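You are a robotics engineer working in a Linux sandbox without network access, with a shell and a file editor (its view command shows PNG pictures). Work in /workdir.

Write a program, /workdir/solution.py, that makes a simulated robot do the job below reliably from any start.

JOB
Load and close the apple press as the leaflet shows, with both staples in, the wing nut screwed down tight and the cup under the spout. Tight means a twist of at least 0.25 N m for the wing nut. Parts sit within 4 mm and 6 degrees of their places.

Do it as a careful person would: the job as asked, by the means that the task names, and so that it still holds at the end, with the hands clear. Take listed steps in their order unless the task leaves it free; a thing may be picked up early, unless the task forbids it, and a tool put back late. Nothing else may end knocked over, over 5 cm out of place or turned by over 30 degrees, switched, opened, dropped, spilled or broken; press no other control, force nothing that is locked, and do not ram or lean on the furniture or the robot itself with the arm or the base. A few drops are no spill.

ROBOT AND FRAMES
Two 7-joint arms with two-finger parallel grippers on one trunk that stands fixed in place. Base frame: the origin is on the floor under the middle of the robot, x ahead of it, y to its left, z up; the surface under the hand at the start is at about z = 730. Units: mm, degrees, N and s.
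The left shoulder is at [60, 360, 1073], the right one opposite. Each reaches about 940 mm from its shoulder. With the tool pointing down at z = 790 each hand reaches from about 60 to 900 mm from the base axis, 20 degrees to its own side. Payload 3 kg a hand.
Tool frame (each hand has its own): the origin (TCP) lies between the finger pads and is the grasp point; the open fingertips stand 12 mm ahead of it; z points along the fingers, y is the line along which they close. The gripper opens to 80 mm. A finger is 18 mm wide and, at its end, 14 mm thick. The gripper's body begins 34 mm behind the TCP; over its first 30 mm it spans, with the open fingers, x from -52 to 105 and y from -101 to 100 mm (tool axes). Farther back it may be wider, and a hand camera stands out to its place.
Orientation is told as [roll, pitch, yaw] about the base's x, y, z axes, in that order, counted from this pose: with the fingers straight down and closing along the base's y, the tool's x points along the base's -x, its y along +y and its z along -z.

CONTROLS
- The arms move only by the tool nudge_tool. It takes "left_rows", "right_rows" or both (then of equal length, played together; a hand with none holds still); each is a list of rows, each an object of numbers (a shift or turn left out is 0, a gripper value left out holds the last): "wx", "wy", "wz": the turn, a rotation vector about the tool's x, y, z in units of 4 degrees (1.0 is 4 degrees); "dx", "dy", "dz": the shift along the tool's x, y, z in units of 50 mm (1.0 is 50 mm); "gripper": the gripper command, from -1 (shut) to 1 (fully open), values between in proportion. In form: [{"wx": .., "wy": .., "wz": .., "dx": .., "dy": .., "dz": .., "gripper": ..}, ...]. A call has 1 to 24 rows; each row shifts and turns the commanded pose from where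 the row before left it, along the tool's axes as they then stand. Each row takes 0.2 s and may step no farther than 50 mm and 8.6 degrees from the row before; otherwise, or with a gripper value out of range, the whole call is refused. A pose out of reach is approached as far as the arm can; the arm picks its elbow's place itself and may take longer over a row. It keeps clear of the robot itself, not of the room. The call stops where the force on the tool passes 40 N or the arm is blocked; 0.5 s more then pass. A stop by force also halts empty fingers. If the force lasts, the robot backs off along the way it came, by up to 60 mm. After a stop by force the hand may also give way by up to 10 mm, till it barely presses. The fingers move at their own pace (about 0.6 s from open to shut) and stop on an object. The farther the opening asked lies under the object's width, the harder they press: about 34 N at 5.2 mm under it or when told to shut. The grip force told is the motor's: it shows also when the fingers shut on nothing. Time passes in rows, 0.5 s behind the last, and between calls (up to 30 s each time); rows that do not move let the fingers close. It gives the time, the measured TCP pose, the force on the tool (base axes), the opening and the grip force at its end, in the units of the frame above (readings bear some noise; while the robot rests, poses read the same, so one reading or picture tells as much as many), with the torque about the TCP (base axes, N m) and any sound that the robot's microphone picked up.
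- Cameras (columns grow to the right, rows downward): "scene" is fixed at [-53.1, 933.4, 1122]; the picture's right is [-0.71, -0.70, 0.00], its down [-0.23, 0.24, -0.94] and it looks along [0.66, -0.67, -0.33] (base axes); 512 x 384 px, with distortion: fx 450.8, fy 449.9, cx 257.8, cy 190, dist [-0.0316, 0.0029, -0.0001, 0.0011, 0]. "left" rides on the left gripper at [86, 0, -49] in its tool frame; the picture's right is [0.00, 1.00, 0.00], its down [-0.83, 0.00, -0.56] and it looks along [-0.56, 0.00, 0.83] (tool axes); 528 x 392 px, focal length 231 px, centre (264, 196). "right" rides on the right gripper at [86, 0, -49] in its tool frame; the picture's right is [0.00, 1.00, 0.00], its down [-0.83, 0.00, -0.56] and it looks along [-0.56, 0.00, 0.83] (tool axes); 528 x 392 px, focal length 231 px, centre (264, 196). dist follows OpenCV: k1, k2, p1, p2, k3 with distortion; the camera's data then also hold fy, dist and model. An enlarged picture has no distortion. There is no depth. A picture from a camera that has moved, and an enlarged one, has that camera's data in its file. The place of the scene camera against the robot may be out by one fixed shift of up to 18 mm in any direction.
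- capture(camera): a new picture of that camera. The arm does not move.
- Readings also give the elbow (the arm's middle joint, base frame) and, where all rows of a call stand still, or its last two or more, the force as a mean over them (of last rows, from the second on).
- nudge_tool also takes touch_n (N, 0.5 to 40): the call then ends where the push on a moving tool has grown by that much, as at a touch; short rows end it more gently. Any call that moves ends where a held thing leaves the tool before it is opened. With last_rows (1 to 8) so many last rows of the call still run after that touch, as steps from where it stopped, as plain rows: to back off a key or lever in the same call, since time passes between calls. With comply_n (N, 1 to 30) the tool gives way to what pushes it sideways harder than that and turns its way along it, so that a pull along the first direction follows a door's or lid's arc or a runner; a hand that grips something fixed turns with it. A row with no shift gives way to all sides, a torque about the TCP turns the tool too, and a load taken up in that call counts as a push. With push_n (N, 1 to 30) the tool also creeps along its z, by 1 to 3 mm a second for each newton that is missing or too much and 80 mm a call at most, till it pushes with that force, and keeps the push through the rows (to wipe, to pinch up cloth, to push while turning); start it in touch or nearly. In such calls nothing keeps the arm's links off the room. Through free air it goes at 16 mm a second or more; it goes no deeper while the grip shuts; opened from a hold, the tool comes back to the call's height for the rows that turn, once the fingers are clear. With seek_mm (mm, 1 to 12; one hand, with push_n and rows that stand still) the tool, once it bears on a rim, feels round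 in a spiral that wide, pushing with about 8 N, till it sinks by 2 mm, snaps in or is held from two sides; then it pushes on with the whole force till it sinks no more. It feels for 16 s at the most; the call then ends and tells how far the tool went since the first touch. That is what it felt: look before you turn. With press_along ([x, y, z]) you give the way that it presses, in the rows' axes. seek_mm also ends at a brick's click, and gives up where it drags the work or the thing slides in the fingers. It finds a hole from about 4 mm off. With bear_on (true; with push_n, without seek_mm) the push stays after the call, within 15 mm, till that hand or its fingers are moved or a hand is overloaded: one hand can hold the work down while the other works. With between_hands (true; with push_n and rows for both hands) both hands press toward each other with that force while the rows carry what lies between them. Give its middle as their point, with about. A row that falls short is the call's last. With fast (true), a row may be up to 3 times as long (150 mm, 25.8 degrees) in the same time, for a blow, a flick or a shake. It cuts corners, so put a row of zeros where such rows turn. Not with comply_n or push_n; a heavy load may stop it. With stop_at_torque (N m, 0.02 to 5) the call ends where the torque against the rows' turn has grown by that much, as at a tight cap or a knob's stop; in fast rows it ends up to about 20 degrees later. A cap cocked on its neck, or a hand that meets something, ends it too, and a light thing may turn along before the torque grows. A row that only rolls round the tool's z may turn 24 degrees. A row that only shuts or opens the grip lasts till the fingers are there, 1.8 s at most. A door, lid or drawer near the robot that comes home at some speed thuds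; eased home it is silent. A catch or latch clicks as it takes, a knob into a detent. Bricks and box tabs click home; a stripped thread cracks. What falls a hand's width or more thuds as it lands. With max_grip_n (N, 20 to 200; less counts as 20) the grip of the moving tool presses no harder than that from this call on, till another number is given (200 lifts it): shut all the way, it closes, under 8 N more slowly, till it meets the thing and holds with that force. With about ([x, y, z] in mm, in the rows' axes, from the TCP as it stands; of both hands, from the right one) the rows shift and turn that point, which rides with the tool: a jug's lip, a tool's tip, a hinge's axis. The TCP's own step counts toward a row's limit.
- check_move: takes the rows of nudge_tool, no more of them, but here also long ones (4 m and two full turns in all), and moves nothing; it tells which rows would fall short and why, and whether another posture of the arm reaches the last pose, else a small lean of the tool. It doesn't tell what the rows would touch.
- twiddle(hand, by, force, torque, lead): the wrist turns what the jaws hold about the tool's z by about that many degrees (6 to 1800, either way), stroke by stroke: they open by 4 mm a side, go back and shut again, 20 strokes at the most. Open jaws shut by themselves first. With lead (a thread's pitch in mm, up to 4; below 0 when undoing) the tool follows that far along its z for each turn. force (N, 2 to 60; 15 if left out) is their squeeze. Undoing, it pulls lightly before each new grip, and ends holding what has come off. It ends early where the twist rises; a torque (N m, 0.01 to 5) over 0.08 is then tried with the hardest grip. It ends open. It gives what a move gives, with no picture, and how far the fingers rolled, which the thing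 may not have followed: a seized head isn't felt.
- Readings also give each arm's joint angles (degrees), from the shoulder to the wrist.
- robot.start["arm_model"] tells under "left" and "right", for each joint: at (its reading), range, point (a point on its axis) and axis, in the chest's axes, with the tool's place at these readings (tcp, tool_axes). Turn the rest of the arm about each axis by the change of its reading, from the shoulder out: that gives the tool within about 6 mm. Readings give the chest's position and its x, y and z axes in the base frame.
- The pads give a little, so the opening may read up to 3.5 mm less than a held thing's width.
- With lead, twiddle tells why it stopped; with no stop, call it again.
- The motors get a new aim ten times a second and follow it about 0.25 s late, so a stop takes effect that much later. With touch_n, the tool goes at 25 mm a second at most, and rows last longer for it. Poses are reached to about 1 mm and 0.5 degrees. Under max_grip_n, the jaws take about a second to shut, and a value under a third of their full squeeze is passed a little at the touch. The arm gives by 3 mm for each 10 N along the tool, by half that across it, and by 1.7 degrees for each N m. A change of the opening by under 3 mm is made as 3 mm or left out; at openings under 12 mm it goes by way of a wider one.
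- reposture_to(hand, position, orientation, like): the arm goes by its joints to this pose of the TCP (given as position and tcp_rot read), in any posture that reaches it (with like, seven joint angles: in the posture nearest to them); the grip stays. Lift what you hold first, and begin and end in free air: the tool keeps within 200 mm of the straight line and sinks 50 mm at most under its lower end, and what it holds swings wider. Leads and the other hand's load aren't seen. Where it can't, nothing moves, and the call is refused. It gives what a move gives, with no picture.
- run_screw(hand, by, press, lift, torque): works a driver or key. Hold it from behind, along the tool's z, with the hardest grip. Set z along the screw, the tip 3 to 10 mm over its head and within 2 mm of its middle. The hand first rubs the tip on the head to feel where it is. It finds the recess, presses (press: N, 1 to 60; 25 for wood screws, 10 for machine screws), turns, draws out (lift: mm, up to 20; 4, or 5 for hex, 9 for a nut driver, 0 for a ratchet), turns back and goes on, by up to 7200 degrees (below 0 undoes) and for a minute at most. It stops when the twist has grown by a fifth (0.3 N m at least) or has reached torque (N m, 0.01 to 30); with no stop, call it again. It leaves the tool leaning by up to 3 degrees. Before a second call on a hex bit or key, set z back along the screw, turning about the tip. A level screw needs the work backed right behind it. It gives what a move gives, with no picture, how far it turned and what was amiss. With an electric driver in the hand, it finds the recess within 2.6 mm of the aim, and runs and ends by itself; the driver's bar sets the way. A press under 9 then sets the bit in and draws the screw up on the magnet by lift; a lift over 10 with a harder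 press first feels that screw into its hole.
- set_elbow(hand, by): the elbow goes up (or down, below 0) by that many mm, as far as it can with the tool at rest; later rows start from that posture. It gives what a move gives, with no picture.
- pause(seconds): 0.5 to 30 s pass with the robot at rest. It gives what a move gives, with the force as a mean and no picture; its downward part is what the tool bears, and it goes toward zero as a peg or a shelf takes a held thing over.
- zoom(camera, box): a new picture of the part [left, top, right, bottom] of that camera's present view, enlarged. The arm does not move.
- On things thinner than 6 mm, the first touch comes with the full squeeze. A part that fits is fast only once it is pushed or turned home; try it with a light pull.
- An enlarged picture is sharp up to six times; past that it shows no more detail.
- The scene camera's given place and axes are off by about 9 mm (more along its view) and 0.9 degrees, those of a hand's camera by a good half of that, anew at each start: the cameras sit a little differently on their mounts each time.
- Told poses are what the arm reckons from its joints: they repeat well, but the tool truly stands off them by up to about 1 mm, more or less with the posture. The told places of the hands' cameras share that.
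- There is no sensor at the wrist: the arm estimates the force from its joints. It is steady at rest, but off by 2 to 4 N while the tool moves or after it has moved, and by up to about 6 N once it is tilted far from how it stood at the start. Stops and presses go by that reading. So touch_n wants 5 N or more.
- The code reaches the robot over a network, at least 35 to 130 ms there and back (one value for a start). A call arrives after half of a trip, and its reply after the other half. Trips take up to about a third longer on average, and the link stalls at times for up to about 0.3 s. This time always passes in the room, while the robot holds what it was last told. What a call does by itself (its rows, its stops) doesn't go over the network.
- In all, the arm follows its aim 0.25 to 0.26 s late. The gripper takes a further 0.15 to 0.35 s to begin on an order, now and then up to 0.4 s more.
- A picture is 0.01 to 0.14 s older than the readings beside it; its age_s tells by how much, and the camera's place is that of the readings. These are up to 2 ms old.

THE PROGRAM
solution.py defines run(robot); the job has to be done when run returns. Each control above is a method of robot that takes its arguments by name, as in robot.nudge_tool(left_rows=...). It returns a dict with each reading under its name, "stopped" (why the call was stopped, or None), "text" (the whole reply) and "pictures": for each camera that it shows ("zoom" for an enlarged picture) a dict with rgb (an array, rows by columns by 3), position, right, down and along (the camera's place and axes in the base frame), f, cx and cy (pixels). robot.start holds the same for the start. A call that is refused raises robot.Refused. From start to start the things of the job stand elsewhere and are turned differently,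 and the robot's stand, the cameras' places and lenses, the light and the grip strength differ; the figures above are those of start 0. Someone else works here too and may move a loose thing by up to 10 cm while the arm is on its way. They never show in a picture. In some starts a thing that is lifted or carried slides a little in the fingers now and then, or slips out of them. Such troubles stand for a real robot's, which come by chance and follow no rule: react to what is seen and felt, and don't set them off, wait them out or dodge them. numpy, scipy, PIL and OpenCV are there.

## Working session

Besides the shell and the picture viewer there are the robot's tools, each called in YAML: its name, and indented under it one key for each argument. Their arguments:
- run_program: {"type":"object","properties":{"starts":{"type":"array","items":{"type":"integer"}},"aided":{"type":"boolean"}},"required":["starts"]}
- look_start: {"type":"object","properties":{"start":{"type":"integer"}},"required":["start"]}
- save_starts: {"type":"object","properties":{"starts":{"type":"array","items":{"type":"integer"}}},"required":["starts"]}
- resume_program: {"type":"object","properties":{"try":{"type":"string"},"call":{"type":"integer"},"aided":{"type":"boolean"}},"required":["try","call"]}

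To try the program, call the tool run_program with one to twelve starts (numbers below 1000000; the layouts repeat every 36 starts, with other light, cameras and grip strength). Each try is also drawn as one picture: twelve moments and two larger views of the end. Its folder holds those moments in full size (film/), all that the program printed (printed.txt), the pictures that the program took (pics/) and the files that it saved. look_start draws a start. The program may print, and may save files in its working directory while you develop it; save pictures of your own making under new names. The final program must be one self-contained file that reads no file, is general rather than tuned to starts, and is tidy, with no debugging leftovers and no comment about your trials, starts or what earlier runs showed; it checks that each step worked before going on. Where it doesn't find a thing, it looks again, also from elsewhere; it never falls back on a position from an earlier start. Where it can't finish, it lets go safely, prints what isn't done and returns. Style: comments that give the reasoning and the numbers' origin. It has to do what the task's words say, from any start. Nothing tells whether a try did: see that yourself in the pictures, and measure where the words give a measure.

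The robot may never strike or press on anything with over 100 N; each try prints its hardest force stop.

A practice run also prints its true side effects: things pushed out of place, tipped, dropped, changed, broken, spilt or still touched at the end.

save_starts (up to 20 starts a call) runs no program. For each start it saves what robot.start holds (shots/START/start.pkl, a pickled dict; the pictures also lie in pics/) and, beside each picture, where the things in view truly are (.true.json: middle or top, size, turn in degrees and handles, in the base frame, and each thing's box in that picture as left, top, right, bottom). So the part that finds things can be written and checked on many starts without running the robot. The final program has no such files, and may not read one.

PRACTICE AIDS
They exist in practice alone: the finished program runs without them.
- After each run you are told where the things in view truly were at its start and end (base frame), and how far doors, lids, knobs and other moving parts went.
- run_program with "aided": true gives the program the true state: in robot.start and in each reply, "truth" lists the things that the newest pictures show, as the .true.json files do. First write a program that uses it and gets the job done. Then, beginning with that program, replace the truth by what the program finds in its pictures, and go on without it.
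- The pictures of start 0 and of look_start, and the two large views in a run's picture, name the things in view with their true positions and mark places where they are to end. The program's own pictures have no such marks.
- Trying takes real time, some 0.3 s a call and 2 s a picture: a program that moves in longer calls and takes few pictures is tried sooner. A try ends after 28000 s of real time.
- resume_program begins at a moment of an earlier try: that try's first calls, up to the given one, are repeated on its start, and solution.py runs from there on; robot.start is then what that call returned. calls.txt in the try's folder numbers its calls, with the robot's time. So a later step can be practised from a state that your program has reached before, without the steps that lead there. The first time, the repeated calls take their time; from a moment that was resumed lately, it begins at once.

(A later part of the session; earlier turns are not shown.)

```bash
cd /workdir && tail -n +331 dev/src/60_job.py
```

```text
        self.measure_held(hand)

    def way_up(self, hand):
        """Frames that lift the held part. One that is under the tray or its spout is drawn out first."""
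        points, stand = apply(hand.thing.pose, hand.thing.kind.points), Relief([self.stand])
        low, outwards = points[points[:, 2] < TABLE + SPOUT_FOOT], (points.mean(0) - self.stand.pose[:3, 3]) * [1, 1, 0]
        out = np.zeros(3)
        while (stand.under(low + out, 6) > TABLE + SPOUT_FOOT).any():
            out += 4 * outwards / norm(outwards)
        return [shifted(hand.pose, *out + [0, 0, z]) for z in ((2, LIFT) if out.any() else (LIFT,))]

    def check_side(self, hand, block, grip):
        """A block is 24 mm wide and 22 high. Which side is up is hard to see, but the jaws tell."""
        hand.jaws(0)
        if abs(hand.width - (24 + BLOCK_HEIGHT - grip.width)) < 0.8:
            (rest,) = besides(BLOCK.rests, block.rest)
            block.pose = block.pose @ inv(block.rest.centred) @ rest.centred
            raise Trouble("the block lies on its other side")

    def hand_over(self, giver, meeting):
        """Brings the held part to the meeting and gives the other hand, which then holds it."""
        thing, taker, grip = giver.thing, self.hands[meeting.hand], meeting.grip
        self.travel(giver, [giver.tool_for(pose) for pose in (meeting.outside(), meeting.above(), meeting.at())])
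        self.measure_held(giver)
        if hands_clash(inv(giver.held), giver.width, grip.tool, grip.width, 2.0):
            raise Trouble(f"the {thing.kind.name} has slid too far for the other hand to take it")
        self.travel(taker, [backed(meeting.at() @ grip.tool, back) for back in (WAIT, WAIT / 2, 0)])
        taker.jaws(grip.width + OPENINGS[1] + 4)
        try:
            giver.move(giver.tool_for(meeting.at()), step=30.0)
            self.measure_held(giver)
            for back in (WAIT / 2, 45):
                taker.move(backed(thing.pose @ grip.tool, back), step=25.0)
                giver.check_hold()
                scene = self.things + [Thing(GRIPPER, giver.pose), *fingers_at(giver.pose, giver.width)]
                locate([taker.look()], [thing], scene, [(1.5,) * 6])
            taker.come_to(thing, grip)
            taker.grasp(thing, grip)
            giver.let_go(OPENINGS[1])
        finally:
            # The empty hand backs away first, and then out of the other's way.
            empty = giver if taker.thing else taker
            empty.jaws(empty.width + RELEASE * (empty is taker))
            empty.move(backed(empty.pose, 30), step=8.0)
            empty.move(backed(empty.pose, WAIT - 60))
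            self.park(empty)
        self.measure_held(taker)
        return taker

    def give(self, hand, goal):
        """Carries the held part to the goal and lowers it there; it is still held afterwards."""
        self.travel(hand, [hand.tool_for(pose) for pose in (goal.outside(), goal.above(), goal.at())])
        if goal.place:
            self.measure_press([self.measure_held(hand)])
        # What catches on an edge is lifted and tried again a little to the side.
        for aside in ((0, 0), (0, 0), (1.5, 0), (0, 1.5), (-1.5, 0), (0, -1.5)):
            hand.move(hand.tool_for(goal.above()), step=15.0)
            view = self.measure_held(hand)
            if goal.place:
                self.measure_press([view])
            if goal.place and hand.thing.kind is STAPLE:
                down = self.pin(hand, goal, view, aside)
            else:
                hand.settle(hand.tool_for(goal.at(*aside, goal.rise)))
                down = hand.lower(goal.at(*aside), goal.fall if goal.place else ASKEW_FALL)
            if down:
                return
            hand.move(at_height(hand.pose, hand.tool_for(goal.above())[2, 3]), step=12.0)
        raise Trouble(f"the {hand.thing.kind.name} does not go down where it should", goal.place and self.stand)

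    def pin(self, hand, goal, view, aside):
        """Puts a staple into the lugs and tells whether it went down.

        The halves may stand too far apart for both prongs at once. So the staple tilts, one
        prong goes in a little and draws its half up, and the other one follows as it rights itself.
        """
        halves, level_pose = self.all_of(BASKET), goal.at()
        refine([view], [Body([half], level(1.5, 1.5)) for half in halves], self.things)
        holes = np.vstack([apply(half.pose, [(x, HOLE_Y, LUG_TOP) for x in (HOLE_X, -HOLE_X)]) for half in halves])
        holes = apply(inv(level_pose), holes + self.stand.pose[:3, :2] @ aside)
        lead, other = sorted(holes[np.argsort(norm(holes, axis=1))[:2]], key=lambda hole: -abs(hole[1]))
        side = np.sign(lead[1])
        line = (lead - other) / norm(lead - other)
        axes = rot([0, 0, -np.degrees(np.arcsin(side * line[0]))])

        def staple(tip, height, tilt):
            """The staple's frame with the leading tip at a height over a point."""
            at_tip = frame(tip + [0, 0, height], axes @ rot([-side * tilt, 0, 0]))
            return level_pose @ at_tip @ frame((0, -side * HOLE_Y, 0))

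        # Tilted by 15 degrees, the other prong, 24 mm away, is 6 mm higher: still clear when this one is 4 mm in.
        hand.move(hand.tool_for(staple(lead, 6, 15)), step=10.0, turn=4.0)
        hand.settle(hand.tool_for(staple(lead, 3, 15)))
        drawn = other + 2 * HOLE_Y * line
        for pose in (staple(lead, -4, 15), staple(drawn, -4, 15), staple(drawn, -5, 0), staple(drawn, -16, 0)):
            if hand.feel(hand.tool_for(pose), step=1.0):
                return False
        # With both prongs in, the staple takes the halves along to the middle.
        hand.feel(hand.tool_for(goal.at(z=PRONG - 18)), step=1.0)
        return hand.lower(hand.pose @ hand.held @ frame((0, 0, 18 - PRONG)))

    def release(self, hand, pose, ease=0.0):
        """Lets go of the part, which then stands at about this pose, and gives two views of it."""
        thing = hand.thing
        if ease:
            hand.move(shifted(hand.pose, z=ease))
        hand.let_go(RELEASE + 2)
        thing.pose = pose
        hand.move(shifted(hand.pose, z=HOVER / 2), step=10.0)
        views = [hand.look()]
        hand.move(shifted(hand.pose, z=HOVER / 2))
        return views + [hand.look()]

    def free_spot(self, hand):
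        """A goal on the table for the held part. One that was aimed at before has not worked, so it counts as taken."""
        relief = Relief(besides(self.things, hand.thing) + hand.aims)
        goal = self.planner.free_spot(hand.name, hand.grip, hand.thing, relief, self.table)
        hand.aims.append(Thing(hand.thing.kind, goal.at()))
        return goal

    def transfer(self, plan):
        hand, thing, goal = self.call_up(plan.hand), plan.thing, plan.goal
        self.reach_for(hand, plan)
        if isinstance(goal, (Drag, Flip)):
            if isinstance(goal, Drag):
                hand.draw(goal.at() @ plan.grip.tool)
            else:
                hand.turn_over(goal)
            thing.pose, thing.detours = goal.at(), thing.detours + 1
            raise Lost(thing, "has been moved to where a grip fits")
        self.take(hand, thing, plan.grip)
        if isinstance(goal, Meeting):
            hand = self.hand_over(hand, goal)
            goal = goal.onward or self.free_spot(hand)
        self.give(hand, goal)
        if thing.kind is NUT and goal.place:
            foot = hand.pose[:3, 3] - [0, 0, hand.grip.tool[2, 3]]
            thing.pose = upright(*foot, yaw_of(hand.pose @ hand.held))
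            hand.thing = None
            return self.screw_down(hand, thing, goal.place)
        # The finger inside a basket half rests on the bag and would drag it along as it opens.
        views = self.release(hand, goal.at(), 2.0 * (thing.kind is BASKET and bool(goal.place)))
        if goal.place:
            self.measure_press(views)
        if self.support_of(views, thing) < GONE:
            raise Unseen(thing)
        self.adopt()
        thing.detours += not thing.place
        if goal.place and not thing.place:
            raise Trouble(f"the {thing.kind.name} seems to be off its place", thing)
        for part in self.strays(views, SUSPECT) if goal.place else ():
            raise Trouble(f"a {part.kind.name} seems to have been pushed out of its place", part)

    # ------------------------------------------------------------ the wing nut

    def screw_down(self, hand, nut, place):
        """Turns the nut, which is on the screw and in the jaws, down in half turns till it is tight."""
        for _ in range(20):  # 12 mm at a pitch of 2 mm are 12 half turns
            before = hand.pose
            tight = self.stroke(hand)
            sunk = before[2, 3] - hand.pose[2, 3]
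            nut.pose = upright(*nut.pose[:3, 3] - [0, 0, sunk], yaw_of(nut.pose) + yaw_of(hand.pose @ inv(before)))
            hand.jaws(NUT_OPENING)
            hand.move(shifted(hand.pose, z=OVER_WINGS))
            if tight and nut.pose[2, 3] - (self.stand.pose @ place.pose)[2, 3] > 5:
                raise Trouble("the wing nut jams above the plate", nut)
            if tight:
                nut.place = place
                return
            hand.roll(-180, 22.5)
            self.grip_nut(hand, nut)
        raise Trouble("the wing nut does not get tight", nut)

    def grip_nut(self, hand, nut):
        """The pads may slip on the hub, so the wings are looked at anew.

        The fingers come down 35 degrees ahead, close behind the wings, which they push once it gets hard.
        """
        foot = nut.pose[:3, 3]
        locate([hand.look()], [nut], self.things, [level(1, 3), level(1, 20)])
        nut.pose = upright(*foot, yaw_of(nut.pose))
        heading = yaw_of(hand.pose @ frame(axes=DOWN))
        tool = frame(foot + [0, 0, 21], tool_axes(heading + wrap(yaw_of(nut.pose) - 35 - heading, 180), 0))
        hand.move(shifted(tool, z=30))
        if hand.feel(tool):
            raise Trouble("the fingers touched the wing nut on their way down", nut)
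        hand.settle(tool)
        hand.jaws(0)

    def stroke(self, hand):
        """Turns as far as the wrist goes, pushing lightly; tells whether the nut got tight."""
        for _ in range(8):
            room = hand.arm.roll_room(hand.joints)
            if room > 8 and hand.roll(min(room, 240), 10, push_n=5, stop_at_torque=0.5):
                # The torque reads true only at rest, so the last of the way goes in small steps.
                for _ in range(4):
                    hand.roll(4, 2)
                    if hand.reading("wrist_torque")[2] > TIGHT:
                        hand.roll(-2, 2)
                        return True
        return False

    def resume_nut(self, nut, place):
        """Goes back to a nut that is on the screw already."""
        choices = [choice for choice in NUT.upright.choices if choice[1].exact]
        (takes,) = self.planner.takes([nut.pose], choices, Relief(self.things))
        if not takes:
            raise Trouble("no hand gets at the wing nut", nut)
        name, grip = min(takes, key=lambda choice: takes[choice][1])
        hand = self.call_up(name)
        hand.jaws(NUT_OPENING)
        self.travel(hand, [shifted(nut.pose @ grip.tool, z=OVER_WINGS)])
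        self.grip_nut(hand, nut)
        self.screw_down(hand, nut, place)

    # ------------------------------------------------------------ all steps

    def advance(self, places):
        """One transfer towards filling one of the places."""
        for part in self.loose():
            part.keep_above_table()
        parts = self.loose(places[0].kind)
        if parts[0].kind is NUT and self.off_screw(parts[0]) < 4:
            return self.resume_nut(parts[0], places[0])
        # Parts on the tray (103 mm in radius) but not in their places are in the way. The top one comes off first.
        astray = [part for part in self.loose() if self.off_screw(part) < 115 and part.middle()[2] > TABLE + TRAY_FLOOR]
        if astray[1:] or besides(astray, *parts):
            parts = [max(astray, key=lambda part: part.middle()[2])]
            plans = self.planner.aside(self.things, parts[0], self.table)
        else:
            parts = astray or parts
            goals = [Goal(pose, place, self.stand) for place in places for pose in place.poses()]
            plans = self.planner.choose(self.things, parts, goals, self.table)
        if not plans:
            raise Trouble(f"no grip brings the {parts[0].kind.name} to where it has to go", parts[0])
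        plan = min(plans, key=lambda plan: plan.cost + self.setbacks[plan.hand, plan.grip])
        try:
            self.transfer(plan)
        except Trouble:
            self.setbacks[plan.hand, plan.grip] += 1
            raise

    def set_down(self, hand):
        """Puts down, by feel, what the hand still holds after a trouble."""
        thing = hand.thing
        for pose in self.way_up(hand):
            hand.feel(pose, step=10.0, touch=15.0)
        goal = self.free_spot(self.call_up(hand.name))
        self.travel(hand, [hand.tool_for(goal.at(z=2 * LIFT)), hand.tool_for(goal.at())])
        hand.lower(goal.at(), ASKEW_FALL)
        self.release(hand, goal.at())
        return Trouble(f"the {thing.kind.name} was put down", thing)

    def clear_hands(self):
        """Opens the hands a little and takes them up."""
        for hand in self.hands.values():
            if hand.pose[2, 3] < TABLE + SCREW_TOP + 80:
                hand.let_go(RELEASE)
                hand.feel(shifted(hand.pose, z=HOVER), step=10.0, touch=15.0)
                self.rise(hand)

    def recover(self, troubles):
        """Frees the hands and looks at what the troubles were about."""
        troubles += [self.set_down(hand) for hand in self.hands.values() if hand.thing]
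        self.clear_hands()
        while troubles:
            trouble = troubles.pop()
            if trouble.thing in self.things:
                self.look_around(trouble)
        if self.missing():
            self.survey()

    def work(self):
        """Goes through the steps. After each trouble it recovers, and plans anew from what it then sees."""
        for hand in self.hands.values():
            hand.move(at_height(hand.pose, TABLE + 370))
        self.survey()
        troubles, attempts = [], Counter()
        while self.undone():
            places = self.undone()[0]
            kind = places[0].kind
            attempts[tuple(places)] += 1
            if attempts[tuple(places)] > MOST_ATTEMPTS:
                raise Trouble(f"the {kind.name} does not get into its place")
            if not troubles and not (self.all_of(STAND) and self.loose(kind)):
                raise Trouble(f"the {(kind if self.all_of(STAND) else STAND).name} is not to be seen")
            try:
                if troubles:
                    self.recover(troubles)
                else:
                    self.advance(places)
            except Trouble as trouble:
                print(f"Looking again: {trouble}.")
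                troubles.append(trouble)

    def leave(self):
        """Lets go safely of what is still held, and takes the hands clear of the table."""
        for hand in self.hands.values():
            with suppress(Trouble):
                if hand.thing:
                    self.set_down(hand)
            if hand.thing:  # there is no way to a free spot, so it goes onto whatever is below
                hand.feel(at_height(hand.pose, TABLE))
                hand.let_go(RELEASE)
        self.clear_hands()
        for hand in self.hands.values():
            self.park(hand)


def run(robot):
    job = Job(Link(robot))
    for action in (job.work, job.leave):
        try:
            action()
        except Exception as error:  # whatever it is, the hands still have to let go
            print(f"Giving up: {error}.")
    undone = ", ".join(place.kind.name for places in job.undone() for place in places)
    print(f"Not done, since these are not in place: {undone}." if undone else
          "The press is loaded and closed, the wing nut is tight and the cup is under the spout.")
```

```bash
cd /workdir && cat dev/src/40_hands.py; cat dev/x4.py; cat dev/res.py; cat dev/cfg7.py
```

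```text
# ---------------------------------------------------------------- moving the hands

class Link:
    """The robot, with the latest of each reading."""

    def __init__(self, robot):
        self.robot, self.readings = robot, dict(robot.start)

    def call(self, tool, **arguments):
        try:
            reply = getattr(self.robot, tool)(**arguments)
        except self.robot.Refused as refusal:
            raise Refusal(f"{tool} was refused: {refusal}") from None
        self.readings.update(reply)
        return reply


def rows_along(start, way, step, turn):
    """Rows from start through the frames of the way, at most step mm and turn degrees each."""
    rows = []
    for goal in way:
        distance, angle = apart(start, goal)
        count = int(np.ceil(max(distance / step, angle / turn, 1e-6)))
        poses = [between(start, goal, k / count) for k in range(count + 1)]
        for before, after in zip(poses, poses[1:]):
            change = inv(before) @ after
            values = map(float, [*change[:3, 3] / 50, *rotvec(change[:3, :3]) / 4])
            rows.append(dict(zip(("dx", "dy", "dz", "wx", "wy", "wz"), values)))
        start = goal
    return rows


class Hand:
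    TOUCH = 7.0  # clear of the 2 to 4 N by which the force of a moving arm is off

    def __init__(self, link, name):
        self.link, self.name = link, name
        self.arm, self.camera = Arm(link.readings, name), Camera()
        self.thing, self.grip, self.held = None, None, None  # what it holds, how, and that thing's frame in the tool's
        self.aims = []  # that thing at each free spot that the hand has made for with it

    def reading(self, key):
        return np.array(self.link.readings[f"{self.name}_{key}"], float)

    @property
    def pose(self):
        axes = Rotation.from_euler("xyz", self.reading("tcp_rot"), degrees=True).as_matrix() @ DOWN
        return frame(self.reading("position"), axes)

    @property
    def joints(self):
        return self.reading("joint angles")

    @property
    def width(self):
        return float(self.reading("grip_width"))

    def load(self):
        return load_of(self.thing.kind, self.held, self.width) if self.thing else finger_points(80)

    def tool_for(self, pose):
        """The tool's frame that puts the held thing at this pose."""
        return pose @ inv(self.held)

    def look(self):
        picture = self.link.call("capture", camera=self.name)["pictures"][self.name]
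        self.check_hold()
        return View(picture, self.camera, self.pose, self.width)

    def play(self, rows, **options):
        """Plays any number of rows and tells why they stopped, if they did."""
        for first in range(0, len(rows), 24):
            reply = self.link.call("nudge_tool", **{f"{self.name}_rows": rows[first:first + 24]}, **options)
            stopped = reply["stopped"]
            self.check_hold("left the tool" in (stopped or ""))
            if stopped:
                return stopped
        return None

    def check_hold(self, slipped=False):
        if self.thing:
            self.thing.pose = self.pose @ self.held
            if slipped or self.width < 2:  # the thinnest thing that is held, a staple's tab, is 4 mm
                thing, self.thing = self.thing, None
                raise Lost(thing, "slipped out of the fingers")

    def move(self, *way, step=40.0, turn=8.0, **options):
        """Moves through the frames of the way, in rows within the task's 50 mm and 8.6 degrees."""
        stopped = self.play(rows_along(self.pose, way, step, turn), **options)
        distance, angle = apart(self.pose, way[-1])
        if stopped or distance > 8 or angle > 3:
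            raise Trouble(f"the {self.name} hand ended {distance:.0f} mm short ({stopped or 'out of reach'})")

    def feel(self, goal, step=5.0, touch=TOUCH):
        """Moves gently towards the goal and tells whether something was touched on the way."""
        return bool(self.play(rows_along(self.pose, [goal], step, 2.0), touch_n=touch))

    def settle(self, goal):
        """The joints stick by up to 1 mm; a few more steps take that out."""
        for _ in range(3):
            distance, angle = apart(self.pose, goal)
            if distance < 0.45 and angle < 0.35:
                return
            self.move(goal, step=10.0, turn=3.0)

    def reaches(self, way):
        reply = self.link.call("check_move", **{f"{self.name}_rows": rows_along(self.pose, way, 1000.0, 90.0)})
        return "every row is in reach" in reply["text"]

    def reposture(self, goal, joints):
        angles = Rotation.from_matrix(goal[:3, :3] @ DOWN).as_euler("xyz", degrees=True)
        self.link.call("reposture_to", hand=self.name, position=goal[:3, 3].tolist(),
                       orientation=angles.tolist(), like=joints.tolist())
        self.check_hold()

    def raise_elbow(self):
        self.link.call("set_elbow", hand=self.name, by=150)
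        self.check_hold()

    def jaws(self, opening):
        self.play([{"gripper": float(np.clip(opening / 40 - 1, -1, 1))}])

    def roll(self, angle, step, **options):
        count = int(np.ceil(abs(angle) / step))
        return self.play([{"wz": float(angle / count / 4)}] * count, **options)

    def come_to(self, thing, grip):
        """Feels the last of the way to a grip. Beside a flat part the fingertips may just touch the table."""
        tool = thing.pose @ grip.tool
        if not self.feel(tool):
            self.settle(tool)
        elif apart(self.pose, tool)[0] > 2.5:
            raise Trouble(f"the {self.name} hand touched something on its way to the {thing.kind.name}", thing)

    def grasp(self, thing, grip):
        self.jaws(0)
        slack = 4 if grip.exact else 9  # the pads give by up to 3.5 mm; a skewed part may also turn
        if not grip.width - slack < self.width < grip.span + slack:
            raise Trouble(f"the jaws shut to {self.width:.0f} mm on the {thing.kind.name}, not {grip.width:.0f}", thing)
        self.thing, self.grip, self.held, self.aims = thing, grip, inv(self.pose) @ thing.pose, []

    def draw(self, goal):
        """Slides what lies under the shut fingers along; the pads have more friction than the table."""
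        rows = [{}] * 5 + rows_along(self.pose, [at_height(goal, self.pose[2, 3])], 5.0, 2.0)
        self.play(rows, push_n=8, press_along=(-self.pose[2, :3]).tolist())
        self.move(shifted(self.pose, z=HOVER), step=15.0)

    def turn_over(self, flip):
        """Scoops up the plate's rim as the jaws shut, rolls it over and lets it down on its other face."""
        # The lower the finger goes, the deeper it gets under the rim; so it feels for the table and backs off it.
        self.feel(shifted(self.pose, z=-4), step=1.2)
        start = shifted(self.pose, z=1.7)
        under, *over, down = flip.way(start)
        self.move(start, under, step=2.0)
        self.jaws(0)
        if self.width > 3:  # the disc is 6 mm thick
            self.move(*over, step=6.0, turn=4.0)
            self.feel(shifted(down, z=-10), step=2.0)
        for opening in (20, 50, 80):  # the rim comes down with the lower finger
            self.jaws(opening)
        self.move(shifted(self.pose, z=HOVER), step=15.0)

    def lower(self, pose, fall=0.0):
        """Lowers the held part by feel to about this pose and tells whether it got down there.

        The last 6 mm go slowly, since a stop takes effect 0.25 s late. Heights are known to about
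        2 mm, and a part that rests on an edge or a rim stays higher than that.
        """
        tool = self.tool_for(pose)
        if not (self.pose[2, 3] > tool[2, 3] + fall + 7 and self.feel(shifted(tool, z=fall + 6), step=4.0)):
            self.feel(shifted(tool, z=-10), step=1.2)
        return self.pose[2, 3] - tool[2, 3] < fall + 2.8

    def let_go(self, by):
        self.thing = None
        self.jaws(self.width + by)

# go on with the job from the moment after an injected drop, till that kind of part is done
CASES=[('051_start305',66,'left',BAG),('051_start306',545,None,BOARD),('051_start302',647,None,BOARD),('051_start308',674,None,BOARD)]
def run(robot):
    def off(case):
        L=pickle.load(open(f'/workdir/runs/{case[0]}/log.pkl','rb'))[0]; d=L[case[1]-1][2]
        return sum(norm(np.subtract(d[k],robot.start[k])) for k in ('left_position','right_position'))
    name,call,_,kind=min(CASES,key=off); job=rebuilt(robot,name,call)
    N=pickle.load(open(f'/workdir/runs/{name}/log.pkl','rb'))[1]; last=[n for n in N if n[0]<=call][-1]; hand=job.hands[last[1]]
    thing=min(job.loose(kind),key=lambda t:norm(t.middle()-last[2][:3,3])); thing.pose=hand.pose@inv(last[2])@thing.pose
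    troubles=[Lost(thing,'was dropped')]
    try:
        for _ in range(14):
            places=job.undone()[0]
            if places[0].kind is not kind: break
            try: job.recover(troubles) if troubles else job.advance(places)
            except Trouble as t: print(t); troubles.append(t)
        print('next',job.undone()[0][0].kind.name); job.leave()
    except Exception: print(traceback.format_exc()[-900:])
    open('dev.txt','w').write('\n'.join(LINES)+'\n'); pickle.dump((LOG,NOTES,None,MARKS),open('log.pkl','wb'))

# resume with the job's state rebuilt from a logged try (DEV ONLY)
def rebuilt(robot,run,call,holder=None,kind=None):
    L,N,model,M=pickle.load(open(f'/workdir/runs/{run}/log.pkl','rb'))
    KINDS={k.name:k for k in SEARCH_ORDER}; rd={}
    for _,_,d in L[:call]: rd.update(d)
    rd.update(robot.start); rd['arm_model']=model; link=LogLink(robot); link.readings=rd
    JOB[0]=job=DevJob(link); job.table=[m for m in M if m[0]<=call][-1][4]
    for n in N:
        c=job.hands[n[1]].camera; c.pose,c.tint=n[4],n[5]
        if n[0]<=call: last=n
    job.things=[Thing(KINDS[a],b) for a,b,c in last[6]]
    for t,(a,b,c) in zip(job.things,last[6]):
        if c: t.place=min((p for s in job.steps for p in s if p.kind is t.kind),key=lambda p:_Job.misfit(job,t,p))
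    if holder:
        h=job.hands[holder]; assert last[1]==holder
        h.thing=min(job.loose(kind),key=lambda t:norm(t.middle()-last[2][:3,3])); h.held=inv(last[2])@h.thing.pose
        h.grip=min((g for _,g in kind.upright.choices),key=lambda g:sum(apart(g.tool,inv(h.held)))); h.check_hold()
    return job
_repo=Hand.reposture
def reposture(self,goal,joints):
    try: _repo(self,goal,joints); print('repo ok',f1(goal[:3,3],0),f1(joints,0),f1(self.joints,0))
    except Refusal: print('repo REFUSED from',f1(self.pose[:3,3],0),f1(self.joints,0),'to',f1(goal[:3,3],0),f1(joints,0)); raise
Hand.reposture=reposture
def run(robot):
    job=rebuilt(robot,*STATE); hand=job.hands[STATE[2]]
    try: TEST(job,hand)
    except Exception: print(traceback.format_exc()[-700:])

_r=np.random.default_rng()
CHANCE={'bag':.45,'basket half':.45,'staple':.45,'board':.45,'block':.3,'thrust plate':.5,'wing nut':.5,'cup':.5}
LEFT=Counter({k.name:k.count for k in SEARCH_ORDER})
_take=DevJob.take
def take(self,hand,thing,grip):
    _take(self,hand,thing,grip); name=thing.kind.name
    if LEFT[name]>0:
        LEFT[name]-=1
        if _r.random()<CHANCE[name]:
            way=self.plan.path[2:-2]
            if not hand.reaches(way): return
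            rows=rows_along(hand.pose,way,30.,7.); n=int(min(3+_r.exponential(5),len(rows)-3)); rows=rows[:n+2]
            if n<2: return
            rows[n-2]['gripper']=float(min((hand.width+30)/40-1,1)); held=hand.held; hand.thing=None
            hand.play(rows); thing.pose=hand.pose@held; hand.jaws(0); hand.play([{}]*3)
            raise Lost(thing,'was DROPPED')
DevJob.take=take
```

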